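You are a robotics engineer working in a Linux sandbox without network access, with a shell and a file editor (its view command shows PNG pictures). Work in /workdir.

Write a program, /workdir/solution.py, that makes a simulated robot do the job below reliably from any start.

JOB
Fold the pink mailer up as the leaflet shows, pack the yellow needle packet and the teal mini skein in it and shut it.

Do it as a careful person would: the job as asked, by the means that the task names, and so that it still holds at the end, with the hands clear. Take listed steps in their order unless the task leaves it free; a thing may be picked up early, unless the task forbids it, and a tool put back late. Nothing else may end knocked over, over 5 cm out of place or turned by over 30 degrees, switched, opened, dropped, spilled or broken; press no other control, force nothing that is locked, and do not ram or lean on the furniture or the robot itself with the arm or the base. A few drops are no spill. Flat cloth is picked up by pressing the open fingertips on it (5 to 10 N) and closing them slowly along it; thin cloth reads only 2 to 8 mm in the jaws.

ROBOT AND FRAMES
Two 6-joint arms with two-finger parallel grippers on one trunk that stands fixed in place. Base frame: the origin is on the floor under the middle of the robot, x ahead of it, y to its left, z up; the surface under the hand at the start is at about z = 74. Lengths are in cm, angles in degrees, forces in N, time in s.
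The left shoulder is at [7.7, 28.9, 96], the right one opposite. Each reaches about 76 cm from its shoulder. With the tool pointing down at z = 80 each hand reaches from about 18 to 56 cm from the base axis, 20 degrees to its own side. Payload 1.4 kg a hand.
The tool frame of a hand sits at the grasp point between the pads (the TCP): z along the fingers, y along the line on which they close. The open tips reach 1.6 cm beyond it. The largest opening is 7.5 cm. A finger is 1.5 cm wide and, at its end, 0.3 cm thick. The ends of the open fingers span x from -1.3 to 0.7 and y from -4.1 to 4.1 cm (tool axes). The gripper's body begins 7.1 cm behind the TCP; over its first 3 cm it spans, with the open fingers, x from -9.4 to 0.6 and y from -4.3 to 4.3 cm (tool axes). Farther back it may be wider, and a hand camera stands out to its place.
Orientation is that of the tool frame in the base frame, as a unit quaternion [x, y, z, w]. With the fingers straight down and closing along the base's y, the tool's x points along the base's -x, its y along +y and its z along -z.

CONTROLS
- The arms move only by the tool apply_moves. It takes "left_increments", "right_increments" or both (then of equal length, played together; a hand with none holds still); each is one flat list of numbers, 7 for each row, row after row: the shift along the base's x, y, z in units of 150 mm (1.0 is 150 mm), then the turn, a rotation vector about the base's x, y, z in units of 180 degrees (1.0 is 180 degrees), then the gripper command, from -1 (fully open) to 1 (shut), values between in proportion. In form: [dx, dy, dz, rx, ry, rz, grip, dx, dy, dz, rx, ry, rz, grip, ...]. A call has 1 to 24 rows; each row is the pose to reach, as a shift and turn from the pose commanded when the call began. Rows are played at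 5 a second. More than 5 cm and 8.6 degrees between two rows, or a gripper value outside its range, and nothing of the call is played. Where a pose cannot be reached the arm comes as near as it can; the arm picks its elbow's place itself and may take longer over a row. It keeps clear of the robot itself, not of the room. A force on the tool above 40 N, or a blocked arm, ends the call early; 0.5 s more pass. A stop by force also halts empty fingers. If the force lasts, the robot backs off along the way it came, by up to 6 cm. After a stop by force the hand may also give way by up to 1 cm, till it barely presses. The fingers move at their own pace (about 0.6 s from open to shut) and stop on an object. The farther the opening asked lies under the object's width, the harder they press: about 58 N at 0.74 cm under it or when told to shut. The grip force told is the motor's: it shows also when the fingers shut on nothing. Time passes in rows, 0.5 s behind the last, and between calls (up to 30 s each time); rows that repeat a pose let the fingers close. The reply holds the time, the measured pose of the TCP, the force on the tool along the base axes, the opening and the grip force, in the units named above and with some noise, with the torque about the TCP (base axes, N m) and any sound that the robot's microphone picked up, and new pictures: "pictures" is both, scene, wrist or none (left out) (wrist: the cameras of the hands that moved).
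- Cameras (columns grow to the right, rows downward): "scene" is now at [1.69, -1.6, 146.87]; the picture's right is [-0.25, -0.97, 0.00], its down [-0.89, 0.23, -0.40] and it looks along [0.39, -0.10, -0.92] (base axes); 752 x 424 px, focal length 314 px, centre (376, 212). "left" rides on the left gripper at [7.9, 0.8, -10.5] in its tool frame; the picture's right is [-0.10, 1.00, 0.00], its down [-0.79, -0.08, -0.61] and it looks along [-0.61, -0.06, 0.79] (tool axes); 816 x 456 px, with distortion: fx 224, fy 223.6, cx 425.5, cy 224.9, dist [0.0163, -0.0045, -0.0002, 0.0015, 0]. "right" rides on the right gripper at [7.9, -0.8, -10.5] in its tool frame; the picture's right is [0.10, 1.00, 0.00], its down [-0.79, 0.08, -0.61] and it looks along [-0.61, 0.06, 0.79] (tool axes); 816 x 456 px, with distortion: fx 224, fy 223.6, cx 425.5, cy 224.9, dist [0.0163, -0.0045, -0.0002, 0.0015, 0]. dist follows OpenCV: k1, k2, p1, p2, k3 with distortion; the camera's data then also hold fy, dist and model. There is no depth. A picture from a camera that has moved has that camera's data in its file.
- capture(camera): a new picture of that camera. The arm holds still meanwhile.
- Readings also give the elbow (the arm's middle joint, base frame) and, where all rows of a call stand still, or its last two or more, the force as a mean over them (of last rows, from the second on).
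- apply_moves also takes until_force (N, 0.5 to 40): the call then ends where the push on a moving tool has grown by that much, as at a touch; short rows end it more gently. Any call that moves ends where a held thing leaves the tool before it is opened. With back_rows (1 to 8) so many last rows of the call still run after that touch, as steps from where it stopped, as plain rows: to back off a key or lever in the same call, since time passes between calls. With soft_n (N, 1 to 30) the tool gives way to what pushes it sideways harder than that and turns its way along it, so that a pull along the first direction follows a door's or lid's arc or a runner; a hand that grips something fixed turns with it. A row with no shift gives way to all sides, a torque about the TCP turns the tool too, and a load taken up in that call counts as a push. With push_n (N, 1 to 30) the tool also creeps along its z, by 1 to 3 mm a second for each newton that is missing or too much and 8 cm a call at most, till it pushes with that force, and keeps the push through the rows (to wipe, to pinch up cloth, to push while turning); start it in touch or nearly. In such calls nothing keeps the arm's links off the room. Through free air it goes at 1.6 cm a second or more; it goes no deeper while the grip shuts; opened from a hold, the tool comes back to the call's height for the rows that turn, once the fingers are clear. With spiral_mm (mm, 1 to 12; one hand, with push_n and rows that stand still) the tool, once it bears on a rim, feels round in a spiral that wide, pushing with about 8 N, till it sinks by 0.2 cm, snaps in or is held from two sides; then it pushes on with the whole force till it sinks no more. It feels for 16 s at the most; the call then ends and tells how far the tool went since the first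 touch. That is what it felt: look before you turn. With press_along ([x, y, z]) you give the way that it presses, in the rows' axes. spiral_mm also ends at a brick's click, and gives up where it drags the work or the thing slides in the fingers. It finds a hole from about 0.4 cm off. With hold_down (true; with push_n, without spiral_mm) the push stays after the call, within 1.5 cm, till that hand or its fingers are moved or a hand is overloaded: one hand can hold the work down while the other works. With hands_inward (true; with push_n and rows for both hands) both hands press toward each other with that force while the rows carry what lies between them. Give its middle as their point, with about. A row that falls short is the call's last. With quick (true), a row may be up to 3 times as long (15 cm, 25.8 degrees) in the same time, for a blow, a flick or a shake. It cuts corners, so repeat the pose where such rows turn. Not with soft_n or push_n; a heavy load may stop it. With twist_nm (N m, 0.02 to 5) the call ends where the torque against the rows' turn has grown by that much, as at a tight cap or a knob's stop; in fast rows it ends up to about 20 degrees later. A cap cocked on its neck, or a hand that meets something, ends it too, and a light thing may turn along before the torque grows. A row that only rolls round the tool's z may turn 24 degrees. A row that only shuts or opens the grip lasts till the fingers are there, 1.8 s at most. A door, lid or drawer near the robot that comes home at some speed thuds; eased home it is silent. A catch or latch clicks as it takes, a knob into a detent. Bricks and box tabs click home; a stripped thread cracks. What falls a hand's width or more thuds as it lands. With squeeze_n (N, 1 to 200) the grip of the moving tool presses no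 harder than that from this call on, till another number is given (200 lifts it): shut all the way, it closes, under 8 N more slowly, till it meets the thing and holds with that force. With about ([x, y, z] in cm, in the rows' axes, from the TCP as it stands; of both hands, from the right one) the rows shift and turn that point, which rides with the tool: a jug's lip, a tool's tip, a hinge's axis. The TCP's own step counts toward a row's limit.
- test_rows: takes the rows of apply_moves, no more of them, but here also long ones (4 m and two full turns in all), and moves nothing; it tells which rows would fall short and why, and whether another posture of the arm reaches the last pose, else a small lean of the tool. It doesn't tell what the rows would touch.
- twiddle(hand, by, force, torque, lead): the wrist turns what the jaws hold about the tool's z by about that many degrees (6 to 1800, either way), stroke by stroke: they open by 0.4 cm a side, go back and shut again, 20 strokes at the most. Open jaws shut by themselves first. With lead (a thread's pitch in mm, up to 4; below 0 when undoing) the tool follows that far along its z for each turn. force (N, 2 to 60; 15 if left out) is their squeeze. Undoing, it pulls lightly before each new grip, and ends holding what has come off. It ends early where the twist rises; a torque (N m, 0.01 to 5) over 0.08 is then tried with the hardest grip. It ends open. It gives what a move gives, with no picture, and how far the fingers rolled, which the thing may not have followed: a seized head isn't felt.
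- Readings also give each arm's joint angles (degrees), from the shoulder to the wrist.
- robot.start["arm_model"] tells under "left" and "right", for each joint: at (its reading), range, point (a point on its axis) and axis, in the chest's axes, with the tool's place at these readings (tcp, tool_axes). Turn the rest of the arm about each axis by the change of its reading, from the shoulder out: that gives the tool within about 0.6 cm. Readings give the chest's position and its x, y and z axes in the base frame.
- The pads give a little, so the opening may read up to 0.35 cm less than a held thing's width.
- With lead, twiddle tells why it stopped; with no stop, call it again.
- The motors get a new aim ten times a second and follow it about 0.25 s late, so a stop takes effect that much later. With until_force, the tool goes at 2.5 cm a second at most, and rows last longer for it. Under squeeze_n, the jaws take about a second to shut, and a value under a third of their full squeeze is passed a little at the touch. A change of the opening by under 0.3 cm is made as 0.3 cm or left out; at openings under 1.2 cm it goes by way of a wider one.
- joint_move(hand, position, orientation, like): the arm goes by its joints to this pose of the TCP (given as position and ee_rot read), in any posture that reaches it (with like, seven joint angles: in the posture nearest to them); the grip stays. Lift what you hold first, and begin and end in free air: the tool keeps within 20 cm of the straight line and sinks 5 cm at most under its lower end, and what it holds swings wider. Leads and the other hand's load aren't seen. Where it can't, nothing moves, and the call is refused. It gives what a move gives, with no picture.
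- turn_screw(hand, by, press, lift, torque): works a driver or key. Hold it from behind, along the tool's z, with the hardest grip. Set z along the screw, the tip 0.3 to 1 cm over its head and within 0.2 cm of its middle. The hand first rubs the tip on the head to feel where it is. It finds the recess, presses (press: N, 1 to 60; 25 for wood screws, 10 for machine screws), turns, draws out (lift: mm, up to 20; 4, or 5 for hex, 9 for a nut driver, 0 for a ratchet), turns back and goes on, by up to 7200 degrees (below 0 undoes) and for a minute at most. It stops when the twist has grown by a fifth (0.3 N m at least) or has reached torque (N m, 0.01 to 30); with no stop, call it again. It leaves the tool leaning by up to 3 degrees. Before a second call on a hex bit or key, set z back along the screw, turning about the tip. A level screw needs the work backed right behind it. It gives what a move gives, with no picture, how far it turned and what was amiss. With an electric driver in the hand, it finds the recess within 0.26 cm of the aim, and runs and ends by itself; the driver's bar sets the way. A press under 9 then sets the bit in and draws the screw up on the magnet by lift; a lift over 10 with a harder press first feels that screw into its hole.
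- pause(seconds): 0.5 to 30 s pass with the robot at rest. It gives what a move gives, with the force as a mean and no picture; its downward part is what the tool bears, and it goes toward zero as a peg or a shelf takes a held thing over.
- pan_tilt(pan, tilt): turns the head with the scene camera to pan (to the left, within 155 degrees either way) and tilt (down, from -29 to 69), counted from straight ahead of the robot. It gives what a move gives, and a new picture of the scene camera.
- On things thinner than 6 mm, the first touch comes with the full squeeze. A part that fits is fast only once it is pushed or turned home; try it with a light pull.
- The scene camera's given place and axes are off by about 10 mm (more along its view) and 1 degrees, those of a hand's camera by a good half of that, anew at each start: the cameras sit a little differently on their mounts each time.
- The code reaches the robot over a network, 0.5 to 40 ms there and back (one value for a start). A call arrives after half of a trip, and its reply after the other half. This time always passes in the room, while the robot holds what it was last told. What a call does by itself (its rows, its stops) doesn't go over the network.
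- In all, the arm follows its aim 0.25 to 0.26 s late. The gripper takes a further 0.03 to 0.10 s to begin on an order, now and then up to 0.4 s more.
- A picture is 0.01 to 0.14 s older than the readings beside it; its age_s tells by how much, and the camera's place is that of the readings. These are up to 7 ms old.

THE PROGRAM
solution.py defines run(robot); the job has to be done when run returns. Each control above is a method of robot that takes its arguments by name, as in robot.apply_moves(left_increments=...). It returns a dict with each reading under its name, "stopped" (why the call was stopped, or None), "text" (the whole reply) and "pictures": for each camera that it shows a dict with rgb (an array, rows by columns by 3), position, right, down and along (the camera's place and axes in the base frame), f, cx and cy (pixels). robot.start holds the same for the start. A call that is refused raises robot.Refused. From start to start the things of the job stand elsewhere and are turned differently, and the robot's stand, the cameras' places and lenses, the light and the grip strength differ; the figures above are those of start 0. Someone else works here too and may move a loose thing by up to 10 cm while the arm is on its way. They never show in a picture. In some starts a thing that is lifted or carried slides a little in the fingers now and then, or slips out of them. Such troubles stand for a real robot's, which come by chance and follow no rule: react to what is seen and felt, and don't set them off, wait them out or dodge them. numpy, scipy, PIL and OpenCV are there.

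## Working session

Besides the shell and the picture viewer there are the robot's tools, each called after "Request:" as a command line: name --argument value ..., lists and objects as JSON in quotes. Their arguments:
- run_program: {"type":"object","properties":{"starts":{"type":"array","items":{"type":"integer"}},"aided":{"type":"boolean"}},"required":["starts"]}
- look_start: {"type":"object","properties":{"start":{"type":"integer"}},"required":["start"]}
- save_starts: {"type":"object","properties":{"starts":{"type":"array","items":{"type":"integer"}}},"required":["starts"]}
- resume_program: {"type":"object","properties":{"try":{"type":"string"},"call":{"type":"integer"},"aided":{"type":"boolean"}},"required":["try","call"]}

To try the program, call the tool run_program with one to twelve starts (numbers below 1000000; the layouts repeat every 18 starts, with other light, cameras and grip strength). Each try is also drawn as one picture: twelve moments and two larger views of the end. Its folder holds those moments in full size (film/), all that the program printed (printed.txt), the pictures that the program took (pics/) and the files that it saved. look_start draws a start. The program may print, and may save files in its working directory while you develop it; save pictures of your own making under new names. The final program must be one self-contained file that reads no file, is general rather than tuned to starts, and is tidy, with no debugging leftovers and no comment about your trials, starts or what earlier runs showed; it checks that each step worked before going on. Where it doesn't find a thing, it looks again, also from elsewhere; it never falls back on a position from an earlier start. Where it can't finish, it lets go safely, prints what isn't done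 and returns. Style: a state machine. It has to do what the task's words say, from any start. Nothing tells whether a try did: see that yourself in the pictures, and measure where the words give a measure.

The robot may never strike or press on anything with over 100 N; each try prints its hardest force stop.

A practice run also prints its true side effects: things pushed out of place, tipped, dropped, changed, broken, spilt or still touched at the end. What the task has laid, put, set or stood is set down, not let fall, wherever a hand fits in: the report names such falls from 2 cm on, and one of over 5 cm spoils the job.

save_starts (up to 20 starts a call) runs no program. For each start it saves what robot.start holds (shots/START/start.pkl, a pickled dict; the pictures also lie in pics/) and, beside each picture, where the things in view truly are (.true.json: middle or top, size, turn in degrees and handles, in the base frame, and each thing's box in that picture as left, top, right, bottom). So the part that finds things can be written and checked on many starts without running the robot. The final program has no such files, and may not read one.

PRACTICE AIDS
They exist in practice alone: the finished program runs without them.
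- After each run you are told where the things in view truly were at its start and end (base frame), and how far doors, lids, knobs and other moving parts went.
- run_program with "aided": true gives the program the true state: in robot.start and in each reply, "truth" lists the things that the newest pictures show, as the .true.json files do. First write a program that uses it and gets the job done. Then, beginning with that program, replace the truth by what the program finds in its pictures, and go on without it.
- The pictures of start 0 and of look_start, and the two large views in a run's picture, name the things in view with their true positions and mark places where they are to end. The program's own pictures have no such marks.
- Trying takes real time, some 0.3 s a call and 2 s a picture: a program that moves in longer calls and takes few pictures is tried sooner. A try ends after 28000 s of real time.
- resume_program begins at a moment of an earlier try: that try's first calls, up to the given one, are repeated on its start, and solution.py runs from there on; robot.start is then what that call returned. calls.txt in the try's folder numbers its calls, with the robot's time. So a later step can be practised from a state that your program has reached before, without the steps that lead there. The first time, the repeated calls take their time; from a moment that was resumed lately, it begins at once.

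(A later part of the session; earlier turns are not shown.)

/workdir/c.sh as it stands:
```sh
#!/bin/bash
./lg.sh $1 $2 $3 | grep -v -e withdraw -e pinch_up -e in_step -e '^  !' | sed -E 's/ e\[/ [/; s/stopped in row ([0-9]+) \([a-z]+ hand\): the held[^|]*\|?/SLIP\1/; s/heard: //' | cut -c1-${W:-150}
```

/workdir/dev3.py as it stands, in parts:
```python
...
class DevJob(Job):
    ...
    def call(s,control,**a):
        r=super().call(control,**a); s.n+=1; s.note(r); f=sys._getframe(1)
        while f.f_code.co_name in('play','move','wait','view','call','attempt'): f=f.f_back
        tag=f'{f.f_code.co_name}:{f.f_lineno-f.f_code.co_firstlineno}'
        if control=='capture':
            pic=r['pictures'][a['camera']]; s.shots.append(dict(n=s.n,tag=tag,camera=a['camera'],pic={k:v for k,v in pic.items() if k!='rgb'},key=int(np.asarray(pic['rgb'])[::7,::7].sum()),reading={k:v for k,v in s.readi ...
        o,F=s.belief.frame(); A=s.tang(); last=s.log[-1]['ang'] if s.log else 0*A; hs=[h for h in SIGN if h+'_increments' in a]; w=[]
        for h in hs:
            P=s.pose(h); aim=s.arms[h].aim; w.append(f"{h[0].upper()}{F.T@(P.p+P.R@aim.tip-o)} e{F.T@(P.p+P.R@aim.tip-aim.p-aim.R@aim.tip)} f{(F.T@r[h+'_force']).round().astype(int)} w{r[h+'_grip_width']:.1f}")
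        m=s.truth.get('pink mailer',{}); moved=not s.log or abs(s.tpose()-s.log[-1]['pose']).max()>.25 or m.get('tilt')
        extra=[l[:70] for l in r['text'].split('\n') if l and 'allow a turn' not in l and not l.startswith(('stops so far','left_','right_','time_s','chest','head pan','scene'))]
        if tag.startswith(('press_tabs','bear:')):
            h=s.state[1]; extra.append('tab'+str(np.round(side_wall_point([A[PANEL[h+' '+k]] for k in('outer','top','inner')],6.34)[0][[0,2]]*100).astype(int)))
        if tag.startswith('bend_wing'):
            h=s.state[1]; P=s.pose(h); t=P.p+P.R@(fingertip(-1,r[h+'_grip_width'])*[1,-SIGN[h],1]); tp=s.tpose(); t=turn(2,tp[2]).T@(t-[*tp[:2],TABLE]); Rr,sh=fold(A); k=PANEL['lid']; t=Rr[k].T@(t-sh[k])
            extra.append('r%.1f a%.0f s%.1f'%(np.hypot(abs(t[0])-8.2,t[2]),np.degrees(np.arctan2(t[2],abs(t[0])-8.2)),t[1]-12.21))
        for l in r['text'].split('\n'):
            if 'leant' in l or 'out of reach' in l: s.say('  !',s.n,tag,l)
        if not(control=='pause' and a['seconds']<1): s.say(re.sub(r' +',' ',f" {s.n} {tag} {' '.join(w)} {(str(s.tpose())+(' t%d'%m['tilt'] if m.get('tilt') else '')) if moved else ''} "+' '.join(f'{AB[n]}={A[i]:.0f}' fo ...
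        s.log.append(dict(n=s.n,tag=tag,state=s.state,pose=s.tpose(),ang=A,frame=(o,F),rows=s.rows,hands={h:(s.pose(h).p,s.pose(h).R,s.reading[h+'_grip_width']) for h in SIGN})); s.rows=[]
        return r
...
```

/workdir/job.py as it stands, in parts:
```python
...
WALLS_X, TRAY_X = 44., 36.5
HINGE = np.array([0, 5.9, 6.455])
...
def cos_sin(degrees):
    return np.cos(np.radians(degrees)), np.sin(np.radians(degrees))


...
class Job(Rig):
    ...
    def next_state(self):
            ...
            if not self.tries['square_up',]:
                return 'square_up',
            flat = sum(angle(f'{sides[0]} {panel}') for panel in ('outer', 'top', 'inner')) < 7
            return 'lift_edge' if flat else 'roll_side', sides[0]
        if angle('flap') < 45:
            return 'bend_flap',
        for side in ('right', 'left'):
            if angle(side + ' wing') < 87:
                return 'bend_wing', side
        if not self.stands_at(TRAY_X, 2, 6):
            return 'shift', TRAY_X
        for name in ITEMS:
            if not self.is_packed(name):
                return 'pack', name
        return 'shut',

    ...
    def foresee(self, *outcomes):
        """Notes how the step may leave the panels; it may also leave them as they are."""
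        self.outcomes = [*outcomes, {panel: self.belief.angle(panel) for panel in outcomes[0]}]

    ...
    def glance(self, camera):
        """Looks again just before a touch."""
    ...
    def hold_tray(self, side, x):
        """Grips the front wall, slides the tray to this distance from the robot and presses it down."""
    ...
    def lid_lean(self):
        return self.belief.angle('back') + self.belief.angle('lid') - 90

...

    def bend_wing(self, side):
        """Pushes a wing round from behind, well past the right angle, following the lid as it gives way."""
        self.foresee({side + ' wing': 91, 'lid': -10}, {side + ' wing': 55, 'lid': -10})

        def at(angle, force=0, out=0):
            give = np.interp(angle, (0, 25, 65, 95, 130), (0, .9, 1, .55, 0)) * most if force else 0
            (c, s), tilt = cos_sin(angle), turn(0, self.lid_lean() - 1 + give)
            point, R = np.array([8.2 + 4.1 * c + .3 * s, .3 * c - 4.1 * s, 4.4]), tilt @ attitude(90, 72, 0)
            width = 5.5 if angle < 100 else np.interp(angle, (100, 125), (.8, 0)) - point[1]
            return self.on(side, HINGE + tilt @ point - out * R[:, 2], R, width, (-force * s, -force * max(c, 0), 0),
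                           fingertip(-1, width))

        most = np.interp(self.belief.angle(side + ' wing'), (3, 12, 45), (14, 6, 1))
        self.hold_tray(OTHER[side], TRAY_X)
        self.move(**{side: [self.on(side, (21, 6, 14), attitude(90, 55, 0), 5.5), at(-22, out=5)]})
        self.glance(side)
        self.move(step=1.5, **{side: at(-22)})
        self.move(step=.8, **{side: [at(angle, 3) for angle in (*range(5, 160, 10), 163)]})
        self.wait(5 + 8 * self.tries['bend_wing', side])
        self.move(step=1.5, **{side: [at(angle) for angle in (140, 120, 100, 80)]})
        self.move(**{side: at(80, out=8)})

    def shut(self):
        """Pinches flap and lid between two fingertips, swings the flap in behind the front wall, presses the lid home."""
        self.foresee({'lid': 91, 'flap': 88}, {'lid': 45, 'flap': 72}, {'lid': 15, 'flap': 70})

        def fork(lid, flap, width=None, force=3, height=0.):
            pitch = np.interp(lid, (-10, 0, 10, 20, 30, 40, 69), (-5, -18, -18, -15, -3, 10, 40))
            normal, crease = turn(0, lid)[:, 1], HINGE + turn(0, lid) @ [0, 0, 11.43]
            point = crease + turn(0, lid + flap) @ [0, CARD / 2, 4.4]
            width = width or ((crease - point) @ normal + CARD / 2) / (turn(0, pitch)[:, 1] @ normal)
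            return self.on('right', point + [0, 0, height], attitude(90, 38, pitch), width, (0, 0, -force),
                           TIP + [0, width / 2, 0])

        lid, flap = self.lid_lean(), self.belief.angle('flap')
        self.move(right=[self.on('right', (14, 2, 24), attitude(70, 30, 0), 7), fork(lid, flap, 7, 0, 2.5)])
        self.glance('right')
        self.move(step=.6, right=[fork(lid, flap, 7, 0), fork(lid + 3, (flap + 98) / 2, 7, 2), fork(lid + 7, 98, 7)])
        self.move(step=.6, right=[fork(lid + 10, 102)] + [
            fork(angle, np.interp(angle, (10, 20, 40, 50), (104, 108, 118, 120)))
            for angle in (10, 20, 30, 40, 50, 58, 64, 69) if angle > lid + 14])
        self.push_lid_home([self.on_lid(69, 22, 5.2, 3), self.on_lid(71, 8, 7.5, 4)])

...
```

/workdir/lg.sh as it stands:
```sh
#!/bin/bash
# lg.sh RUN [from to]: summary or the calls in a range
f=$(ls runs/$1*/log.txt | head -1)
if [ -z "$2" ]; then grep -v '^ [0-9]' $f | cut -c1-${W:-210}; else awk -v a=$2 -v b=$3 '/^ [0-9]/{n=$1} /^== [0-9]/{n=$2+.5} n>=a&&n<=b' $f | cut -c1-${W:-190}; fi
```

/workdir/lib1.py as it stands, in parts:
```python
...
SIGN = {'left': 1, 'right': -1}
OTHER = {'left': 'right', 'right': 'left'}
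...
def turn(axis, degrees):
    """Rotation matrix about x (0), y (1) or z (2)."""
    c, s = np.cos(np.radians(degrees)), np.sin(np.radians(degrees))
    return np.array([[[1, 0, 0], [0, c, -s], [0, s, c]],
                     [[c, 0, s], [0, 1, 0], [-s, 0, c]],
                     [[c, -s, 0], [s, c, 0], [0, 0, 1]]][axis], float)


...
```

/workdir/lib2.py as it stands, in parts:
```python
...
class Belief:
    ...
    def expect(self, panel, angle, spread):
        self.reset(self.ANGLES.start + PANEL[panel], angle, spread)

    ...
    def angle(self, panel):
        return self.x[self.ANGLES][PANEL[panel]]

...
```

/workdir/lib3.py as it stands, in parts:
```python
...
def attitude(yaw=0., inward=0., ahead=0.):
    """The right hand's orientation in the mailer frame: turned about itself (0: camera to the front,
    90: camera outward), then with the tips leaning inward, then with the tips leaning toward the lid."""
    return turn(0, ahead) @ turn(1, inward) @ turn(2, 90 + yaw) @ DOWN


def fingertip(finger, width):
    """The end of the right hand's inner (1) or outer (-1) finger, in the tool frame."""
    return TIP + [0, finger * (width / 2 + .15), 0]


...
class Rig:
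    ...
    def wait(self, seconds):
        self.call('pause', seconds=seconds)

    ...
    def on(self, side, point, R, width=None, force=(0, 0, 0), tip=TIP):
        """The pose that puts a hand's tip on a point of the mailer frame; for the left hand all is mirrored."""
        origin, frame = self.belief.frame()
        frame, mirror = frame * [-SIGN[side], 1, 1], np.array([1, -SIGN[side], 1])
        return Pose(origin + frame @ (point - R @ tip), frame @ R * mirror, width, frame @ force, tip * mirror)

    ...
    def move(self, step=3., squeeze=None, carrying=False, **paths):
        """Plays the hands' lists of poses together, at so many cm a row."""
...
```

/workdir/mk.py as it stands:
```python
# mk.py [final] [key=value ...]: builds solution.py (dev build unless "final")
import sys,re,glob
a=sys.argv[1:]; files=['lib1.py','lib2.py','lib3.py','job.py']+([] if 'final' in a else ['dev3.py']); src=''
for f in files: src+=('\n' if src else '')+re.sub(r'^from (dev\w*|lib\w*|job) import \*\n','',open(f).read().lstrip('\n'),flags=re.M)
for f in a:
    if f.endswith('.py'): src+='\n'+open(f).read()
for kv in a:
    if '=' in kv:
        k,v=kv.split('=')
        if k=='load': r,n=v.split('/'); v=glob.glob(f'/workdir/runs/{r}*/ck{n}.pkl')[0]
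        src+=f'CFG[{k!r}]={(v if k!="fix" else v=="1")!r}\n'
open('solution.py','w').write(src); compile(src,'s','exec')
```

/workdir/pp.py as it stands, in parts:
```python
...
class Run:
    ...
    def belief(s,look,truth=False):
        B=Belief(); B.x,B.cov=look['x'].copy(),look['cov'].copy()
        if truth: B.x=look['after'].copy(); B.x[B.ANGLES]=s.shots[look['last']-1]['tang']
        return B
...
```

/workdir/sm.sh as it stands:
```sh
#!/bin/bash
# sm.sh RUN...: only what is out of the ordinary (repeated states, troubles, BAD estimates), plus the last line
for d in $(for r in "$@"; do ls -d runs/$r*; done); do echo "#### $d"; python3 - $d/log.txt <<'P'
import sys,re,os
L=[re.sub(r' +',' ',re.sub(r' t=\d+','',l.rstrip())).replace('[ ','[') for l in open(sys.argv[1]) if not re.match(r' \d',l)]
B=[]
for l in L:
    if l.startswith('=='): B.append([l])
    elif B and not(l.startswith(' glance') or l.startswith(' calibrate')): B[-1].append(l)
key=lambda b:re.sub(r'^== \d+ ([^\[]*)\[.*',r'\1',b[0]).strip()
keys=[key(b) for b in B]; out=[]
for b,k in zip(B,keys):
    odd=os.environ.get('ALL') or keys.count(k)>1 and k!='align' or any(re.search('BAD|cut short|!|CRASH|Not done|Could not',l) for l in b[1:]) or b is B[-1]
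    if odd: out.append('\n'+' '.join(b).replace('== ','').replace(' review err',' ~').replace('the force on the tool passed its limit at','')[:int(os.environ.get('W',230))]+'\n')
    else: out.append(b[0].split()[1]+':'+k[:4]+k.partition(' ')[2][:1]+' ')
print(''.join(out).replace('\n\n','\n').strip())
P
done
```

```bash
cd /workdir && W=140 ./c.sh 088 279 345 | grep -v -e "bear:4" -e "press_tabs:23" | head -50
```

```text
== 279 roll_side right [ 44.5   0.8 -88. ] front=81 back=82 RFE=86 RBE=82 RO=50 RT=38 RI=69 RW=17 LFE=85 LBE=82 t=600
 280 hold_base:5 L[-2.9 0.7 2.2] [0.1 0.2 0.2] f[0 -2 1] w0.0 [44.5 0.8 -88. ] front=81 back=82 RFE=86 RBE=82 RO=50 RT=38 RI=69 RW=17 LFE=8
 281 hold_base:7 L[-3.1 0.4 0.7] [-0.1 -0.1 -0. ] f[0 0 1] w0.0 
 282 bear_down:4 L[-3.3 0.1 0.2] [-0.3 -0.4 -0.3] f[-3 -2 22] w0.0 
 283 bear_down:4 L[-3.3 0.1 0.2] [-0.3 -0.4 -0.4] f[-2 -1 19] w0.0 
 284 bear_down:4 L[-3.3 0.1 0.2] [-0.3 -0.4 -0.5] f[0 1 16] w0.0 
 285 push_side_upright:8 R[17.6 -4.3 5.6] [0.3 -1. -0.7] f[1 2 1] w7.5 
 BAD glance err[ 0.7 -0.3 -0.8] RO=48/50 RT=71/38 RI=35/69
 288 push_side_upright:10 R[9.6 -0.4 5. ] [-0. 0.1 -0. ] f[4 -2 1] w7.5 back=81 RFE=91 RBE=91 RO=90 
 289 push_side_upright:11 R[6.5 -0.9 5.9] [0.4 -0.4 -0.6] f[1 -1 4] w3.8 RFE=88 RBE=88 RO=83 RT=43 RI=78 
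 290 roll_side:12 R[6.2 -0.8 4.9] [0.1 -0.3 -0.2] f[-1 0 4] w5.6 RO=85 RT=33 RI=96 
 291 roll_side:13 RT=36 RI=97 
 292 roll_side:14 R[6.5 0.7 3. ] [0.1 -0.5 -0.3] f[0 -2 1] w3.7 RO=88 RT=52 RI=99 
 293 press_tabs:15 R[8. -4. 7.5] [0.2 -0.7 -0.4] f[0 -3 5] w3.7 RT=60 RI=93 tab[592 120]
 294 press_tabs:16 R[9.1 -3.6 7.5] [0.1 -0.3 -0.1] f[-2 2 6] w0.8 RO=90 RT=62 RI=118 tab[869 43]
 295 press_tabs:17 tab[868 43]
 296 press_tabs:20 R[9.1 -3.6 7.3] [0.1 -0.3 0. ] f[2 -7 19] w0.9 RT=64 RI=115 tab[868 41]
 318 press_tabs:29 tab[867 10]
 319 press_tabs:31 R[8.3 -3.2 8.3] [-0. 0.1 0. ] f[0 1 -1] w2.6 RI=88 tab[855 10]
 320 press_tabs:32 R[8.1 -2.8 14.7] [-0.2 0.5 0.4] f[-1 1 0] w2.6 tab[855 11]
 review err[ 0.6 -0.5 -0.6] 
== 328 lift_edge left [ 44.6   0.9 -87. ] front=88 back=87 lid=-1 RW=17 LFE=85 LBE=82 t=703
 glance err[ 0.6 -0.4 -0.5] 
 333 bear_down:4 L[-16.4 -2.9 -0.2] [-0.5 -0.9 -0.6] f[0 -3 25] w7.5 
 review err[ 0.5 -0.5 -0.5] 
== 344 roll_side left [ 44.8   0.6 -87. ] front=88 back=87 lid=-1 RW=17 LFE=84 LBE=82 LT=-1 LI=15 t=739
 345 hold_tray:5 R[2.7 -5.9 9.9] [0.1 0. -0.1] f[-1 -1 1] w4.0 
 glance err[ 0.5 -0.3 -0.4] 
```

```bash
cd /workdir && ./c.sh 085_start39 374 397 | cut -c1-150; ./c.sh 085_start39 468 484 | cut -c1-170; cat > exp/sab2.py <<'P'
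import inspect,textwrap
_src=open('/workdir/job.py').read(); _a=_src.index("    def bend_wing"); _b=_src.index("    def shut(")
exec(textwrap.dedent(_src[_a:_b]).replace("(*range(5, 160, 10), 163)","(*range(5, 140, 10), 146)"))
_bw=DevJob.bend_wing; _rv=DevJob.review
def weak(s,side):
    if not s.tries['shut',]: bend_wing(s,side)
    else: _bw(s,side)
def review(s):
    _rv(s)
    if s.state[0]=='bend_wing' and not s.tries['shut',]: s.belief.expect(s.state[1]+' wing',90,.05)
DevJob.bend_wing=weak; DevJob.review=review
P
python3 mk.py exp/sab2.py fix=0 tries=1 split=6 load=085_start39/374
```

```text
== 374 bend_wing right [ 36.2   0.3 -90. ] front=90 back=91 lid=-8 flap=63 RW=16 t=770
 375 hold_tray:5 L[-2.7 -5.9 10. ] [-0.1 0. -0. ] f[0 -1 0] w4.0 
 glance err[ 0.2 -0.4 -0.2] 
 378 hold_tray:7 L[-2.9 -6.3 3.1] [-0.3 -0.4 -0.1] f[0 1 1] w4.0 
 379 hold_tray:8 L[-2.8 -6. 3.1] [-0.2 -0.1 -0.1] f[0 1 0] w0.2 
 380 hold_tray:13 L[-2.9 -6.1 2.9] [-0.3 -0.2 -0.3] f[-1 0 12] w0.2 
 381 bend_wing:14 R[16.8 8.5 11.9] [0.2 -0.1 -0.2] f[-1 -1 0] w5.5 r9.2 a-13 s5.8
 glance err[ 0.2 -0.4 -0.4] 
 384 bend_wing:16 R[12. 7.9 10.4] [0.1 -0.4 -0.2] f[0 1 -1] w5.5 r4.7 a-22 s4.2
 385 bend_wing:17 R[4.7 3.2 11.5] [0.4 -1.9 0.5] f[0 -2 2] w2.5 lid=-14 RW=136 r4.2 a135 s4.4
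 386 bend_wing:17 R[4.2 4.7 11.2] [-0.2 -0.4 0.2] f[1 -3 0] w1.5 back=89 RW=148 r4.3 a146 s4.2
 387 bend_wing:18 RW=149 r4.2 a147 s4.2
 388 bend_wing:19 R[9.3 3. 11.6] [0.1 0.4 0.2] f[-1 0 0] w5.5 lid=-12 RW=90 r4.2 a69 s4.4
 389 bend_wing:20 R[16.8 3.7 13.8] [0. 0.7 -0. ] f[-1 -2 0] w5.5 r9.8 a22 s6.7
 review err[ 0.4 -0.3 -0.5] 
== 468 shut [ 36.1   0.4 -90. ] front=90 back=89 lid=-11 flap=62 RW=89 LW=91 t=928
 469 shut:13 R[-0. 5.1 23. ] [-0. 0.2 0.1] f[1 -2 -1] w6.9 
 glance err[ 0.5 -0.3 0.7] 
 472 shut:15 R[0.1 2.5 17.7] [0.1 0. -0.1] f[2 -3 3] w6.9 back=90 lid=-1 flap=99 
 473 shut:16 R[0. -2.6 12.8] [0. 1.6 6.6] f[0 2 5] w4.9 [35.7 0.5 -90. ] lid=27 flap=121 
 474 shut:16 R[0.2 -4.7 6.2] [0.2 -0.5 0. ] f[0 -1 3] w4.6 lid=69 flap=127 
 475 shut:16 R[0.1 -4.7 5.8] [0.1 -0.5 -0.3] f[-1 -1 3] w4.6 lid=71 
 476 push_lid_home:2 R[0.3 -1.1 6.6] [0.3 -0. -0.2] f[0 1 3] w7.5 [35.6 0.3 -91. ] lid=90 flap=90 
 477 push_lid_home:3 
 478 push_lid_home:4 R[-0. -1. 11.7] [-0. 0.1 0.1] f[0 0 -1] w7.5 
 review err[ 0.3 -0.3 0.1] lid=86/90 flap=86/89
Done: the mailer is folded, packed and shut.
== end 484 [ 35.6   0.3 -91. ] base=0 front=89 back=91 lid=90 flap=89 RFE=90 RBE=90 RO=90 RT=88 RI=91 RW=89 LFE=90 LBE=90 LO=90 LT=90 LI=89 LW=91 t=97
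```

Request:
resume_program --try "085_start39" --call 374 --aided true

```text
start 39: the program ran to its end; ended at 897 s after 77 calls; force stops 0; side effects: none; picture: runs/089_start39/film.png
truly, at the start (base frame, cm): pink mailer middle [33.8, 5.9, 74.1], turned -65.0 degrees; yellow needle packet middle [36.6, -28.6, 74.8], turned 156.0 degrees; pink mailer inside top [34.2, 6.1, 74.3], turned -65.0 degrees; teal mini skein middle [24.3, 29.6, 75.7], turned 22.0 degrees; pink mailer left back ear middle [36.9, 20.2, 74.1], turned to 0.0 degrees (shut 90.0, open 0.0); pink mailer left wall top middle [27.0, 20.4, 74.1], turned to 0.0 degrees (shut 90.0, open 0.0); pink mailer left outer wall middle [28.5, 17.2, 74.1], turned to -0.0 degrees (shut 90.0, open 0.0); pink mailer left inner wall middle [25.5, 23.5, 74.1], turned to 0.0 degrees (shut 90.0, open 0.0); pink mailer left lid wing middle [45.6, 23.1, 74.1], turned to 0.0 degrees (shut 90.0, open 0.0); pink mailer right front ear middle [30.7, -8.4, 74.1], turned to -0.0 degrees (shut 90.0, open 0.0); pink mailer front wall middle [25.6, 2.1, 74.1], turned to 0.0 degrees (shut 90.0, open 0.0); pink mailer left front ear middle [20.8, 12.6, 74.1], turned to -0.0 degrees (shut 90.0, open 0.0); pink mailer back wall middle [42.0, 9.7, 74.1], turned to -0.0 degrees (shut 90.0, open 0.0); pink mailer right outer wall middle [39.1, -5.4, 74.1], turned to -0.0 degrees (shut 90.0, open 0.0); pink mailer lid middle [50.0, 13.5, 74.1], turned to -0.0 degrees (shut 90.0, open 0.0); pink mailer right wall top middle [40.6, -8.6, 74.1], turned to 0.0 degrees (shut 90.0, open 0.0)
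truly, at the end (base frame, cm): pink mailer middle [35.9, 0.4, 74.1], turned -89.0 degrees; yellow needle packet middle [36.5, -37.3, 74.8], turned 180.0 degrees; pink mailer inside top [36.3, 0.4, 74.3], turned -89.0 degrees; teal mini skein middle [36.3, 3.6, 76.0], turned 5.0 degrees; pink mailer left wall top middle [35.8, 9.4, 80.5], turned to 90.0 degrees (shut 90.0, open 0.0); pink mailer right wall top middle [36.1, -8.6, 80.5], turned to 88.5 degrees (shut 90.0, open 0.0); pink mailer left lid wing middle [40.6, 8.8, 86.6], turned to 86.1 degrees (shut 90.0, open 0.0); pink mailer right lid wing middle [40.9, -8.1, 86.6], turned to 81.5 degrees (shut 90.0, open 0.0); pink mailer left outer wall middle [35.8, 9.7, 77.3], turned to 89.6 degrees (shut 90.0, open 0.0); pink mailer right outer wall middle [36.1, -9.0, 77.3], turned to 89.6 degrees (shut 90.0, open 0.0); pink mailer left inner wall middle [35.8, 9.0, 77.4], turned to 89.3 degrees (shut 90.0, open 0.0); pink mailer right inner wall middle [36.1, -8.2, 77.4], turned to 90.8 degrees (shut 90.0, open 0.0); pink mailer tuck flap middle [41.9, 0.5, 93.4], turned to 62.6 degrees (shut 90.0, open 0.0); pink mailer front wall middle [30.0, 0.3, 77.3], turned to 90.0 degrees (shut 90.0, open 0.0); pink mailer lid middle [43.0, 0.5, 86.1], turned to -10.2 degrees (shut 90.0, open 0.0); pink mailer back wall middle [41.9, 0.5, 77.3], turned to 89.2 degrees (shut 90.0, open 0.0)
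truly, parts that move: pink mailer left back ear turns from 90 (shut) to 0 (open) degrees: 0 at the start, -1.1 to 138.9 on the way, 89.5 at the end; pink mailer left wall top turns from 90 (shut) to 0 (open) degrees: 0 at the start, -1.2 to 98.3 on the way, 90 at the end; pink mailer left outer wall turns from 90 (shut) to 0 (open) degrees: -0 at the start, -0.2 to 89.9 on the way, 89.6 at the end; pink mailer left inner wall turns from 90 (shut) to 0 (open) degrees: 0 at the start, 0 to 107.9 on the way, 89.3 at the end; pink mailer left lid wing turns from 90 (shut) to 0 (open) degrees: 0 at the start, 0 to 144 on the way, 86.1 at the end; pink mailer right front ear turns from 90 (shut) to 0 (open) degrees: -0 at the start, -6.7 to 145 on the way, 89.5 at the end; pink mailer front wall turns from 90 (shut) to 0 (open) degrees: 0 at the start, 0 to 138.1 on the way, 90 at the end; pink mailer left front ear turns from 90 (shut) to 0 (open) degrees: -0 at the start, -6.7 to 140.8 on the way, 89.5 at the end
```

```bash
cd /workdir && ALL=1 ./sm.sh 089; tail -12 runs/089_start39/log.txt | cut -c1-200; ls runs/089_start39 | tr '\n' ' '
```

```text
#### runs/089_start39
374 bend_wing right [36.2 0.3 -90. ] front=90 back=91 lid=-8 flap=63 RW=16  ~[0.4 -0.3 -0. ]
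401 bend_wing left [36.1 0.2 -90. ] front=90 back=89 lid=-12 flap=63 RW=82  BAD glance err[0.3 -0.3 0.3]  BAD glance err[0.2 -0.3 0.2]  BAD ~[0.4 -0.3 -0.2] flap=65/63
429 pack skein [35.9 0.4 -89. ] front=90 back=89 lid=-10 flap=63 RW=82 LW=86  BAD glance err[0.4 -0.3 -0.2] flap=65/63  ~[0.4 -0.3 -0.2]
end 451 [35.9 0.4 -89. ] base=0 front=90 back=89 lid=-10 flap=63 RFE=90 RBE=90 RO=90 RT=88 RI=91 RW=82 LFE=90 LBE=90 LO=90 LT=90 LI=89 LW=86 cpu=3
 438 pack:16 L[-25.8 1.2 2.2] e[-23.3 0.8 -4.8] f[0 0 0] w3.6 
 439 pack:16 L[-17.2 0.6 5.3] e[-14.7 0.2 -1.7] f[-1 0 -1] w3.6 
 440 pack:16 L[-10.5 -3.6 8.7] e[-8. -4. 1.7] f[-1 0 0] w3.6 
 441 pack:16 L[-2.6 -0.6 8.2] e[-0.1 -1. 1.2] f[-2 -1 1] w3.6 
 442 pack:16 L[-2.7 0.3 7. ] e[-0.2 -0.1 0. ] f[-2 -1 0] w3.6 
 443 pack:18 L[-2.9 -0.1 1. ] e[-0.4 -0.5 -0.1] f[-1 -2 8] w3.6 
 444 pack:28 L[-2.7 0.1 0.9] e[-0.2 -0.3 -0.2] f[0 0 1] w5.0 
 445 pack:29 L[-14.1 -3.7 11.9] e[-0.1 -0.2 -0.1] f[1 1 0] w5.0 
 446 withdraw:4 L[-19.3 -4.3 14. ] e[-0.2 0.5 -0. ] f[0 -1 0] w7.5 
 447 withdraw:4 R[19. -5.4 14. ] e[0.1 -0.2 0. ] f[1 -2 0] w7.5 
 review err[ 0.4 -0.3 -0.2] 
== end 451 [ 35.9   0.4 -89. ] base=0 front=90 back=89 lid=-10 flap=63 RFE=90 RBE=90 RO=90 RT=88 RI=91 RW=82 LFE=90 LBE=90 LO=90 LT=90 LI=89 LW=86 t=897 cpu=3
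calls.txt ck374.pkl ck401.pkl ck429.pkl ck451.pkl data.pkl film film.png log.txt pics printed.txt solution.py 
```

```bash
cd /workdir && cat > exp/sab3.py <<'P'
_rv=DevJob.review; _ld=DevJob.load
def blind(s):
    if not s.tries['shut',]:
        for h in SIGN: s.belief.expect(h+' wing',90,2)
def review(s): _rv(s); blind(s)
def load(s,p): _ld(s,p); blind(s)
DevJob.review=review; DevJob.load=load
P
python3 mk.py exp/sab3.py fix=0 tries=2 split=6 load=089_start39/451
```

```text
(no output)
```

Request:
resume_program --try "089_start39" --call 451 --aided true

```text
start 39: the program ran to its end; ended at 1015 s after 90 calls; force stops 0; side effects: none; picture: runs/090_start39/film.png
truly, at the start (base frame, cm): pink mailer middle [33.8, 5.9, 74.1], turned -65.0 degrees; yellow needle packet middle [36.6, -28.6, 74.8], turned 156.0 degrees; pink mailer inside top [34.2, 6.1, 74.3], turned -65.0 degrees; teal mini skein middle [24.3, 29.6, 75.7], turned 22.0 degrees; pink mailer left back ear middle [36.9, 20.2, 74.1], turned to 0.0 degrees (shut 90.0, open 0.0); pink mailer left wall top middle [27.0, 20.4, 74.1], turned to 0.0 degrees (shut 90.0, open 0.0); pink mailer left outer wall middle [28.5, 17.2, 74.1], turned to -0.0 degrees (shut 90.0, open 0.0); pink mailer left inner wall middle [25.5, 23.5, 74.1], turned to 0.0 degrees (shut 90.0, open 0.0); pink mailer left lid wing middle [45.6, 23.1, 74.1], turned to 0.0 degrees (shut 90.0, open 0.0); pink mailer right front ear middle [30.7, -8.4, 74.1], turned to -0.0 degrees (shut 90.0, open 0.0); pink mailer front wall middle [25.6, 2.1, 74.1], turned to 0.0 degrees (shut 90.0, open 0.0); pink mailer left front ear middle [20.8, 12.6, 74.1], turned to -0.0 degrees (shut 90.0, open 0.0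); pink mailer back wall middle [42.0, 9.7, 74.1], turned to -0.0 degrees (shut 90.0, open 0.0); pink mailer right outer wall middle [39.1, -5.4, 74.1], turned to -0.0 degrees (shut 90.0, open 0.0); pink mailer lid middle [50.0, 13.5, 74.1], turned to -0.0 degrees (shut 90.0, open 0.0); pink mailer right wall top middle [40.6, -8.6, 74.1], turned to 0.0 degrees (shut 90.0, open 0.0)
truly, at the end (base frame, cm): pink mailer middle [30.3, -11.4, 74.1], turned -152.0 degrees; yellow needle packet middle [28.4, -14.0, 75.1], turned 118.0 degrees; teal mini skein middle [33.7, -11.0, 76.0], turned -57.0 degrees; pink mailer right lid wing middle [23.3, -16.5, 84.6], turned to 81.5 degrees (shut 90.0, open 0.0); pink mailer lid middle [31.9, -14.4, 85.6], turned to 26.6 degrees (shut 90.0, open 0.0); pink mailer right wall top middle [22.3, -15.6, 80.4], turned to 92.0 degrees (shut 90.0, open 0.0); pink mailer back wall middle [33.1, -16.6, 77.3], turned to 89.8 degrees (shut 90.0, open 0.0); pink mailer right outer wall middle [22.0, -15.7, 77.3], turned to 89.6 degrees (shut 90.0, open 0.0); pink mailer right inner wall middle [22.7, -15.4, 77.3], turned to 87.4 degrees (shut 90.0, open 0.0); pink mailer tuck flap middle [29.4, -9.6, 90.4], turned to 70.1 degrees (shut 90.0, open 0.0); pink mailer front wall middle [27.6, -6.2, 77.3], turned to 90.0 degrees (shut 90.0, open 0.0); pink mailer left lid wing middle [38.3, -8.6, 84.6], turned to 85.9 degrees (shut 90.0, open 0.0); pink mailer left wall top middle [38.3, -7.2, 80.5], turned to 89.9 degrees (shut 90.0, open 0.0); pink mailer left inner wall middle [37.9, -7.3, 77.4], turned to 89.5 degrees (shut 90.0, open 0.0); pink mailer left outer wall middle [38.6, -7.0, 77.3], turned to 89.6 degrees (shut 90.0, open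 0.0)
truly, parts that move: pink mailer left back ear turns from 90 (shut) to 0 (open) degrees: 0 at the start, 0 to 89.5 on the way, 89.5 at the end; pink mailer left wall top turns from 90 (shut) to 0 (open) degrees: 0 at the start, 0 to 90.1 on the way, 89.9 at the end; pink mailer left outer wall turns from 90 (shut) to 0 (open) degrees: -0 at the start, -0 to 89.6 on the way, 89.6 at the end; pink mailer left inner wall turns from 90 (shut) to 0 (open) degrees: 0 at the start, 0 to 89.5 on the way, 89.5 at the end; pink mailer left lid wing turns from 90 (shut) to 0 (open) degrees: 0 at the start, 0 to 144 on the way, 85.9 at the end; pink mailer right front ear turns from 90 (shut) to 0 (open) degrees: -0 at the start, -0 to 89.5 on the way, 89.5 at the end; pink mailer front wall turns from 90 (shut) to 0 (open) degrees: 0 at the start, 0 to 91.2 on the way, 90 at the end; pink mailer left front ear turns from 90 (shut) to 0 (open) degrees: -0 at the start, -0 to 89.5 on the way, 89.5 at the end
pack packet was cut short: the packet is no longer where it was
shift 36.5 was cut short: the left arm cannot reach [ 28. -23.  85.]
park skein was cut short: the skein is no longer where it was
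park packet was cut short: no hand gets at the packet
```

```bash
cd /workdir && awk '/== .* shut/{f=1} f' runs/090_start39/log.txt | sed -E 's/ +/ /g' | cut -c1-190 | head -48
```

```text
== 483 shut [ 36. 0.4 -89. ] front=90 back=89 lid=-10 flap=62 RW=82 LW=86 t=934
 484 shut:13 R[13.5 -2.9 21.5] e[13.5 -7.7 -1.4] f[0 -1 0] w7.2 
 485 shut:13 R[6.3 1.8 23.8] e[6.3 -3. 0.9] f[1 -2 -1] w7.2 
 486 shut:13 R[-0. 4.8 23.1] e[-0. 0.1 0.2] f[0 -3 -1] w7.2 
 BAD glance err[ 0.5 -0.2 0.1] RW=90/82 LW=90/86
 489 shut:15 R[-0. 4.4 20.2] e[-0. 1.9 2.4] f[-1 1 2] w6.9 lid=-7 flap=67 
 490 shut:15 R[0.1 2.7 18.2] e[0.1 0.3 0.4] f[-1 0 3] w6.9 lid=-2 flap=93 
 491 shut:15 R[0.1 2.4 17.7] e[0.1 -0. 0. ] f[1 -3 1] w6.9 lid=-1 flap=97 
 492 shut:16 R[0.1 0.3 16.2] e[0.1 4.5 10. ] f[0 2 3] w5.0 lid=7 flap=107 
 493 shut:16 R[0. -1.1 14.6] e[0. 3.1 8.5] f[0 2 3] w5.2 [35.5 0.5 -89. ] lid=14 flap=115 
 494 shut:16 R[0. -2. 13.7] e[0. 2.2 7.5] f[0 2 4] w5.2 lid=20 flap=117 
 495 shut:16 R[-0.1 -2.4 12.8] e[-0.1 1.8 6.6] f[0 2 3] w4.9 [35.1 0.5 -89. ] lid=22 flap=126 
 496 shut:16 R[-0.1 -2.7 11.8] e[-0.1 1.5 5.6] f[0 2 3] w4.9 lid=24 flap=130 
 497 shut:16 R[-0.1 -2.9 10.5] e[-0.1 1.3 4.3] f[0 3 2] w4.7 [34. 0.6 -90. ] lid=20 
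 498 shut:16 R[-0.2 -3.3 9.5] e[-0.2 0.9 3.3] f[2 -2 4] w4.6 [33.6 0.6 -89. ] lid=25 stopped in row 6 (right hand): the held thing left the tool; the comma
 499 shut:16 L[-19.2 -4.7 13.9] e[-0.1 0.2 -0.1] f[0 1 1] w7.5 R[-0.2 -3.4 9.3] e[-0.2 0.9 3.1] f[1 0 7] w4.7 
 500 shut:16 R[-0.3 -3.3 7.5] e[-0.3 1. 1.3] f[2 -3 10] w4.7 [34.3 0.9 -88. ] lid=39 flap=127 RT=92 RI=87 RW=87 LW=88 
 501 shut:16 R[-0.2 -3.2 7.1] e[-0.2 1. 1. ] f[1 -2 8] w4.7 lid=42 
 502 push_lid_home:2 R[-0.4 2.6 11.6] e[-0.4 3.7 4.8] f[2 -3 12] w5.1 [34.5 1. -88. ] t2 lid=30 flap=119 RW=84 LW=86 
 503 push_lid_home:2 R[-0.5 3.3 11. ] e[-0.5 4.4 4.2] f[4 0 17] w7.5 [34.7 1. -88. ] t13 lid=34 flap=87 RW=86 
 504 push_lid_home:2 R[-0.6 3.6 9.6] e[-0.6 4.7 2.8] f[6 0 22] w7.5 [34.7 1. -85. ] t22 back=86 lid=51 flap=84 RW=88 LW=88 
 505 push_lid_home:3 [34.6 1.1 -84. ] t21 back=85 lid=53 
 506 push_lid_home:4 R[0.1 -0.7 11.8] e[0.1 0.4 0.2] f[0 1 0] w7.5 [31.4 -0.4 -82. ] back=90 lid=21 flap=78 RW=82 LW=86 
 507 withdraw:4 L[-19.2 -4.5 13.9] e[-0.1 0.1 -0.1] f[0 -1 0] w7.5 
 508 withdraw:4 R[18.8 -5.1 14. ] e[-0.1 0.3 -0. ] f[0 -1 0] w7.5 [30.7 -12.2 -151. ] t27 flap=73 
 509 get_in_step:5 [30.7 -12.2 -152. ] t27 
 510 get_in_step:5 [30.7 -12.2 -152. ] t27 
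 BAD review err[ 2.3 -5.9 142.9] lid=11/22 flap=69/73 RW=90/82 LW=91/86 skein[ 2. 15.7 60. ] packet[ 8.5 12.6 62. ]
== 514 shift 36.5 [ 30.7 -12.2 -152. ] front=90 back=90 lid=22 flap=73 RW=82 LW=86 t=987
shift 36.5 was cut short: the left arm cannot reach [ 28. -23. 85.]
 515 back_off:5 L[-8.1 38.3 21.7] e[0.2 0. 0.1] f[0 -1 -1] w7.5 [30.7 -12.2 -152. ] t27 
 516 back_off:5 R[-1.6 -2.6 21.8] e[0.2 0.1 0.2] f[-1 0 -1] w7.5 [30.3 -11.4 -152. ] lid=27 flap=70 
 517 withdraw:4 L[-8.6 26.2 13.9] e[-0.4 0.1 -0.1] f[0 -1 2] w7.5 
 518 withdraw:4 R[-2.5 -11.4 14. ] e[-0.4 0. -0. ] f[0 1 1] w7.5 
 BAD review err[ 0.4 -0.3 180. ] lid=11/27 RW=90/82 LW=91/86 skein[ 2.9 14.3 61. ] packet[ 9.1 11.5 62. ]
== 522 park skein [ 30.3 -11.4 -152. ] front=90 back=90 lid=27 flap=70 RW=82 LW=86 t=997
 523 take:6 L[12.3 10.5 7. ] e[0. -0. -0.] f[-2 1 0] w6.4 
park skein was cut short: the skein is no longer where it was
 526 back_off:5 L[14.5 12.1 14.2] e[0.1 -0.1 0. ] f[-1 0 -2] w7.5 
 527 back_off:5 R[-11. -15.7 21.6] e[0.2 -0.2 0. ] f[0 0 -1] w7.5 
 528 withdraw:4 L[7.8 19.3 14. ] e[-0.4 0.3 0. ] f[0 0 -1] w7.5 
 529 withdraw:4 R[-10.2 -14.1 13.9] e[-0.6 0.4 -0.1] f[-1 -1 0] w7.5 
 BAD review err[ 0.4 -0.3 179.9] lid=12/27 RW=90/82 LW=91/86 packet[ 9.1 11.5 62. ] skein[ 0.9 -2.2 7. ]
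== 533 park packet [ 30.3 -11.4 -152. ] front=90 back=90 lid=27 flap=70 RW=82 LW=86 t=1008
park packet was cut short: no hand gets at the packet
 534 back_off:5 L[8.4 20.9 21.7] e[0.1 -0.1 0.1] f[-1 -1 0] w7.5 
 535 back_off:5 R[-11. -15.6 21.5] e[0.2 -0.1 0.1] f[0 1 0] w7.5 
 536 withdraw:4 L[7.9 19.6 13.8] e[-0.3 0.5 -0.2] f[1 -1 0] w7.5 
```

View /workdir/runs/090_start39/film.png

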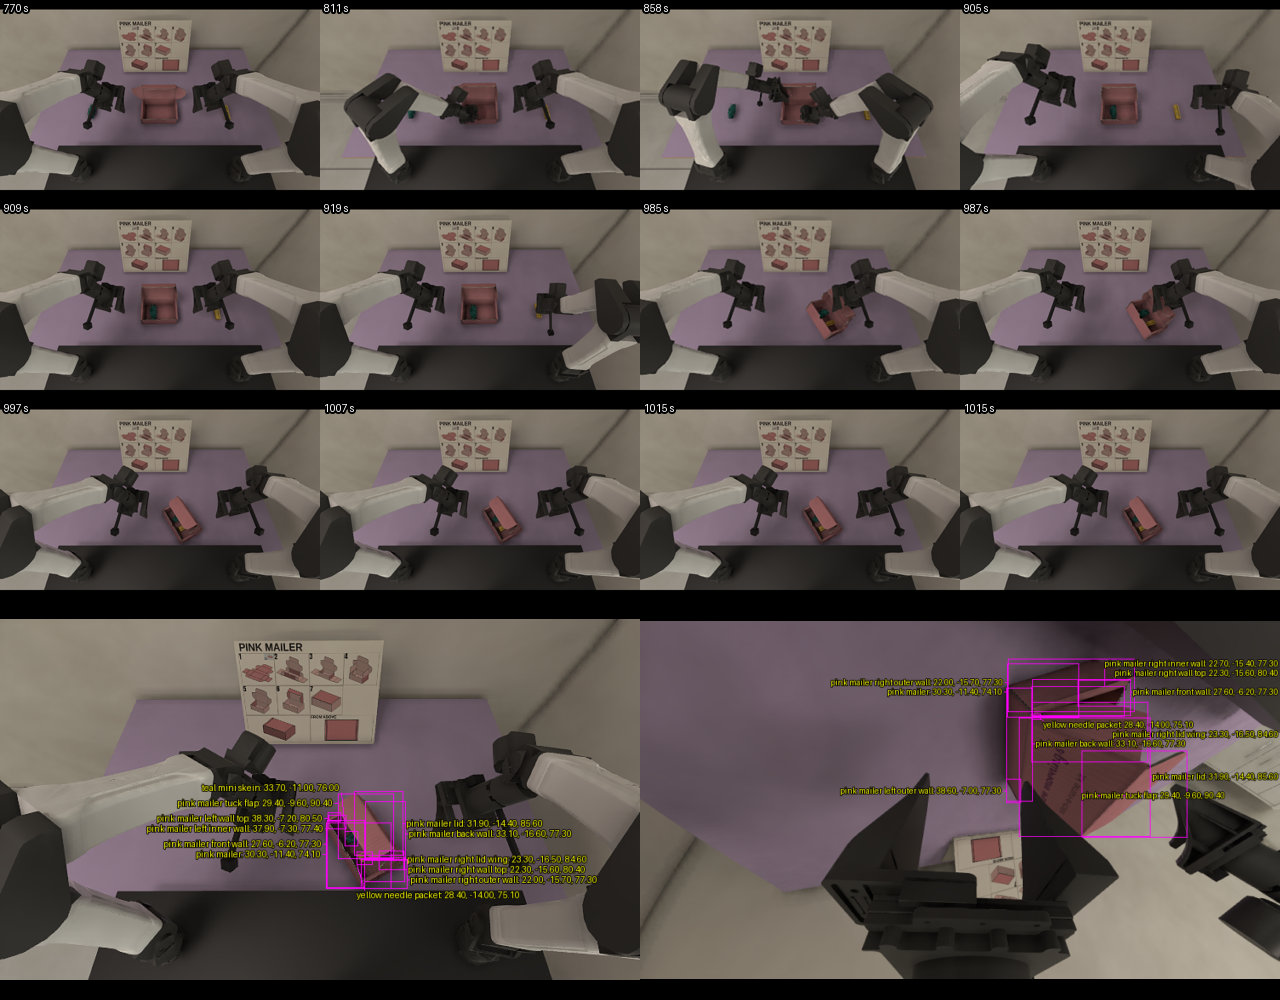

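```bash
cd /workdir; for d in runs/083* runs/085*; do grep -h -E "bend_wing:1[789]" $d/log.txt | sed -E 's/^ ([0-9]+) bend_wing:([0-9]+) ([LR])\[[^]]*\] e(\[[^]]*\]) f\[[^]]*\] w[0-9.]+/\3\4/; s/ [0-9]+ bend_wing:18//; s/\[[0-9. -]+ -(8|9)[0-9]\. \]//; s/ +/ /g' | awk '{printf "%s | ", $0} NR%4==0{print ""}' | sed -E 's/stopped[^|]*//g' | cut -c1-210; done | head -24
```

```text
R[0.3 -1.4 0.5] lid=-15 RW=137 r3.5 a133 s4.5 | R[-0.1 -0.3 0.1] back=89 lid=-16 RW=144 r3.7 a140 s4.2 |  r3.6 a141 s4.2 | R[-0.1 0.3 -0.1] lid=-12 RW=87 r4.1 a62 s4.2 | 
L[-0.9 -2.4 0.6] lid=-10 LW=136 r4.8 a146 s4.7 | L[0.2 -0.4 0.1] lid=-11 LW=153 r5.3 a160 s4.5 |  [35. 1. -89.] r5.3 a159 s4.5 | L[0.1 0.3 -0. ] lid=-8 LW=92 r3.2 a91 s4.8 | 
R[0.4 -1.6 0.3] lid=-14 RW=136 r4.4 a132 s4.2 | R[-0.1 -0.3 0. ] back=89 lid=-15 RW=146 r4.5 a140 s4.0 |  r4.5 a141 s4.0 | R[-0.1 0.5 0.2] lid=-12 RW=88 r4.4 a72 s4.3 | 
L[-1.5 -3.1 0.7] LW=125 r4.5 a126 s4.5 | L[0.2 -0.2 0.2] lid=-15 LW=153 r4.9 a151 s4.4 |  r4.9 a152 s4.5 | L[0.1 0.4 0. ] lid=-12 LW=92 r3.6 a81 s4.6 | 
R[0.5 -1.7 0.4] lid=-12 RW=138 r4.3 a135 s4.4 | R[-0.1 -0.3 0.1] back=89 lid=-13 RW=149 r4.4 a145 s4.2 |  r4.4 a145 s4.2 | R[0. 0.4 0.1] lid=-10 RW=90 r4.1 a72 s4.3 | 
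L[-0.9 -2.5 0.7] lid=-12 LW=134 r4.7 a137 s4.6 | L[0.2 -0.3 0.3] lid=-14 LW=150 r4.9 a153 s4.5 |  r4.8 a153 s4.5 | L[-0.1 0.1 -0.2] lid=-10 LW=90 r3.5 a78 s4.4 | 
R[0.3 -1.6 0.3] lid=-12 RW=137 r4.3 a143 s4.4 | R[-0.2 -0.3 0.1] back=89 lid=-13 RW=148 r4.5 a150 s4.2 |  r4.5 a151 s4.2 | R[-0.1 0.5 0.1] lid=-10 RW=89 r3.5 a74 s4.4 | 
L[-1.1 -2.5 0.4] lid=-10 LW=131 r4.4 a128 s4.3 | L[0.1 -0.4 0.2] lid=-14 LW=149 r4.6 a149 s4.4 |  r4.6 a149 s4.4 | L[-0.2 0.3 -0. ] lid=-10 LW=90 r3.8 a73 s4.5 | 
R[0.4 -1.7 0.3] lid=-13 RW=136 r3.9 a139 s4.4 | R[-0.1 -0.3 0.1] back=89 lid=-16 RW=146 r4.1 a148 s4.2 |  RW=147 r4.1 a149 s4.2 | R[0.1 0.5 -0.1] lid=-12 RW=88 r3.6 a65 s4.2 | 
L[-1.5 -3. 0.7] lid=-13 LW=126 r4.2 a132 s4.6 | L[0.2 -0.3 0.2] lid=-15 LW=153 r4.8 a160 s4.6 |  r4.7 a159 s4.6 | L[0. 0.4 0. ] lid=-12 LW=92 r3.1 a81 s4.7 | 
R[0.5 -1.9 0.4] lid=-14 RW=136 r4.2 a140 s4.4 | R[-0.1 -0.4 0. ] back=88 lid=-16 RW=148 r4.4 a149 s4.1 |  r4.4 a150 s4.1 | R[-0. 0.4 0.1] lid=-12 RW=89 r3.8 a74 s4.3 | 
L[-0.9 -2.8 0.8] LW=135 r4.2 a133 s4.7 | L[0.1 -0.5 0.2] lid=-15 LW=152 r4.5 a153 s4.5 |  r4.4 a154 s4.5 | L[-0.1 0.3 0.1] lid=-10 LW=92 r3.4 a70 s4.8 | 
R[0.5 -2. 0.3] lid=-13 RW=136 r4.8 a140 s4.2 | R[-0.1 -0.4 -0. ] back=89 lid=-14 RW=148 r5.0 a151 s4.0 |  r5.0 a151 s4.0 | R[0. 0.4 -0.1] lid=-12 RW=90 r4.0 a80 s4.0 | 
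L[-2.6 -4.4 0.7] lid=-9 LW=114 r4.2 a104 s4.5 | L[0.1 -0.4 0.2] lid=-13 LW=156 r4.2 a149 s4.4 |  r4.1 a149 s4.3 | L[-0.1 0.2 -0.1] lid=-9 LW=93 r4.0 a68 s4.6 | 
R[0.3 -1.8 0.4] lid=-13 RW=137 r5.0 a135 s4.2 | R[-0.2 -0.5 0.1] back=88 lid=-14 RW=143 r5.2 a141 s4.0 |  r5.3 a140 s3.9 | R[-0.2 0. 0.1] lid=-12 RW=83 r5.3 a80 s3.8 | 
R[0. -1.6 0.5] lid=-12 RW=145 r5.0 a139 s4.4 | R[-0.3 -0.3 0.1] lid=-15 RW=151 r4.8 a147 s4.2 |  r4.8 a147 s4.1 | R[-0.3 0.1 -0.2] lid=-11 RW=92 r4.5 a79 s4.1 | 
L[-1. -2.8 0.7] lid=-12 LW=133 r5.0 a129 s4.4 | L[0.1 -0.3 0.2] lid=-14 LW=151 r5.0 a147 s4.2 |  r5.0 a147 s4.2 | L[-0.1 0.3 0. ] lid=-10 LW=91 r4.2 a78 s4.4 | 
R[0.4 -1.9 0.5] lid=-14 RW=136 r4.2 a135 s4.4 | R[-0.2 -0.4 0.2] back=89 RW=148 r4.3 a146 s4.2 |  RW=149 r4.2 a147 s4.2 | R[0.1 0.4 0.2] lid=-12 RW=90 r4.2 a69 s4.4 | 
L[-1.7 -3.4 0.9] LW=126 r4.4 a127 s4.6 | L[0. -0.5 0.2] lid=-14 LW=153 r4.7 a153 s4.5 |  r4.7 a153 s4.4 | L[-0. 0.3 0. ] lid=-11 LW=92 r3.5 a78 s4.7 | 
```

```bash
cd /workdir && python3 - <<'P'
s=open('job.py').read()
a=s.index("    def bend_wing(self, side):"); b=s.index("    def shut(self):")
new='''    def bend_wing(self, side):
        """Pushes a wing round from behind, following the lid as it gives way, and pinches it nearly flat on the lid."""
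        self.foresee({side + ' wing': 94, 'lid': -10}, {side + ' wing': 55, 'lid': -10})

        def at(angle, force=0, out=0):
            give = np.interp(angle, (0, 25, 65, 95), (0, .9, 1, .55)) * most if force else 0
            tilt, (c, s) = turn(0, np.interp(angle, (95, 140), (self.lid_lean() - 1 + give, -14))), cos_sin(angle)
            point, R = np.array([8.2 + 4 * c + .3 * s, .3 * c - 4 * s, 4.4]), tilt @ attitude(90, 72, 0)
            width = np.interp(angle, (30, 75, 110, 140, 157), (1.3, 7, 6.8, 4, 1.8))
            push = force * np.array([-s, -max(c, 0), 0]) * (angle < 130)
            return self.on(side, HINGE + tilt @ point - out * R[:, 2], R, width, push, fingertip(1, width))

        most = np.interp(self.belief.angle(side + ' wing'), (3, 12, 45), (14, 6, 1))
        self.hold_tray(OTHER[side], TRAY_X)
        self.move(**{side: [self.on(side, (21, 6, 14), attitude(90, 55, 0), 3), at(-28, out=5)]})
        self.glance(side)
        self.move(step=1.5, **{side: at(-28)})
        self.move(step=.8, squeeze=200, **{side: [at(angle, 3) for angle in (*range(0, 151, 10), 157)]})
        self.wait(5 + 8 * self.tries['bend_wing', side])
        self.move(step=1.5, **{side: [at(angle) for angle in (140, 120, 100, 80)]})
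        self.move(**{side: at(80, out=8)})

'''
s=s[:a]+new+s[b:]
open('job.py','w').write(s)
s=open('dev3.py').read().replace("fingertip(-1,r[h+'_grip_width'])","fingertip(1,r[h+'_grip_width'])"); open('dev3.py','w').write(s)
P
python3 dry.py 0 3 2>&1 | tail -8 | cut -c1-900;  python3 mk.py fix=0 tries=1 until=pack split=4 load=085_start39/374
```

```text
start 0 {'mailer': [27.7, -2.9, -114.0], 'packet': [43.3, -32.3, 119.0], 'skein': [28.7, 20.0, -19.0]}
Done: the mailer is folded, packed and shut.
   ['park skein', 'park packet', 'align']
start 3 {'mailer': [33.8, 5.9, -65.0], 'packet': [36.6, -28.6, 156.0], 'skein': [24.3, 29.6, 22.0]}
Done: the mailer is folded, packed and shut.
   ['park skein', 'park packet', 'align']
```

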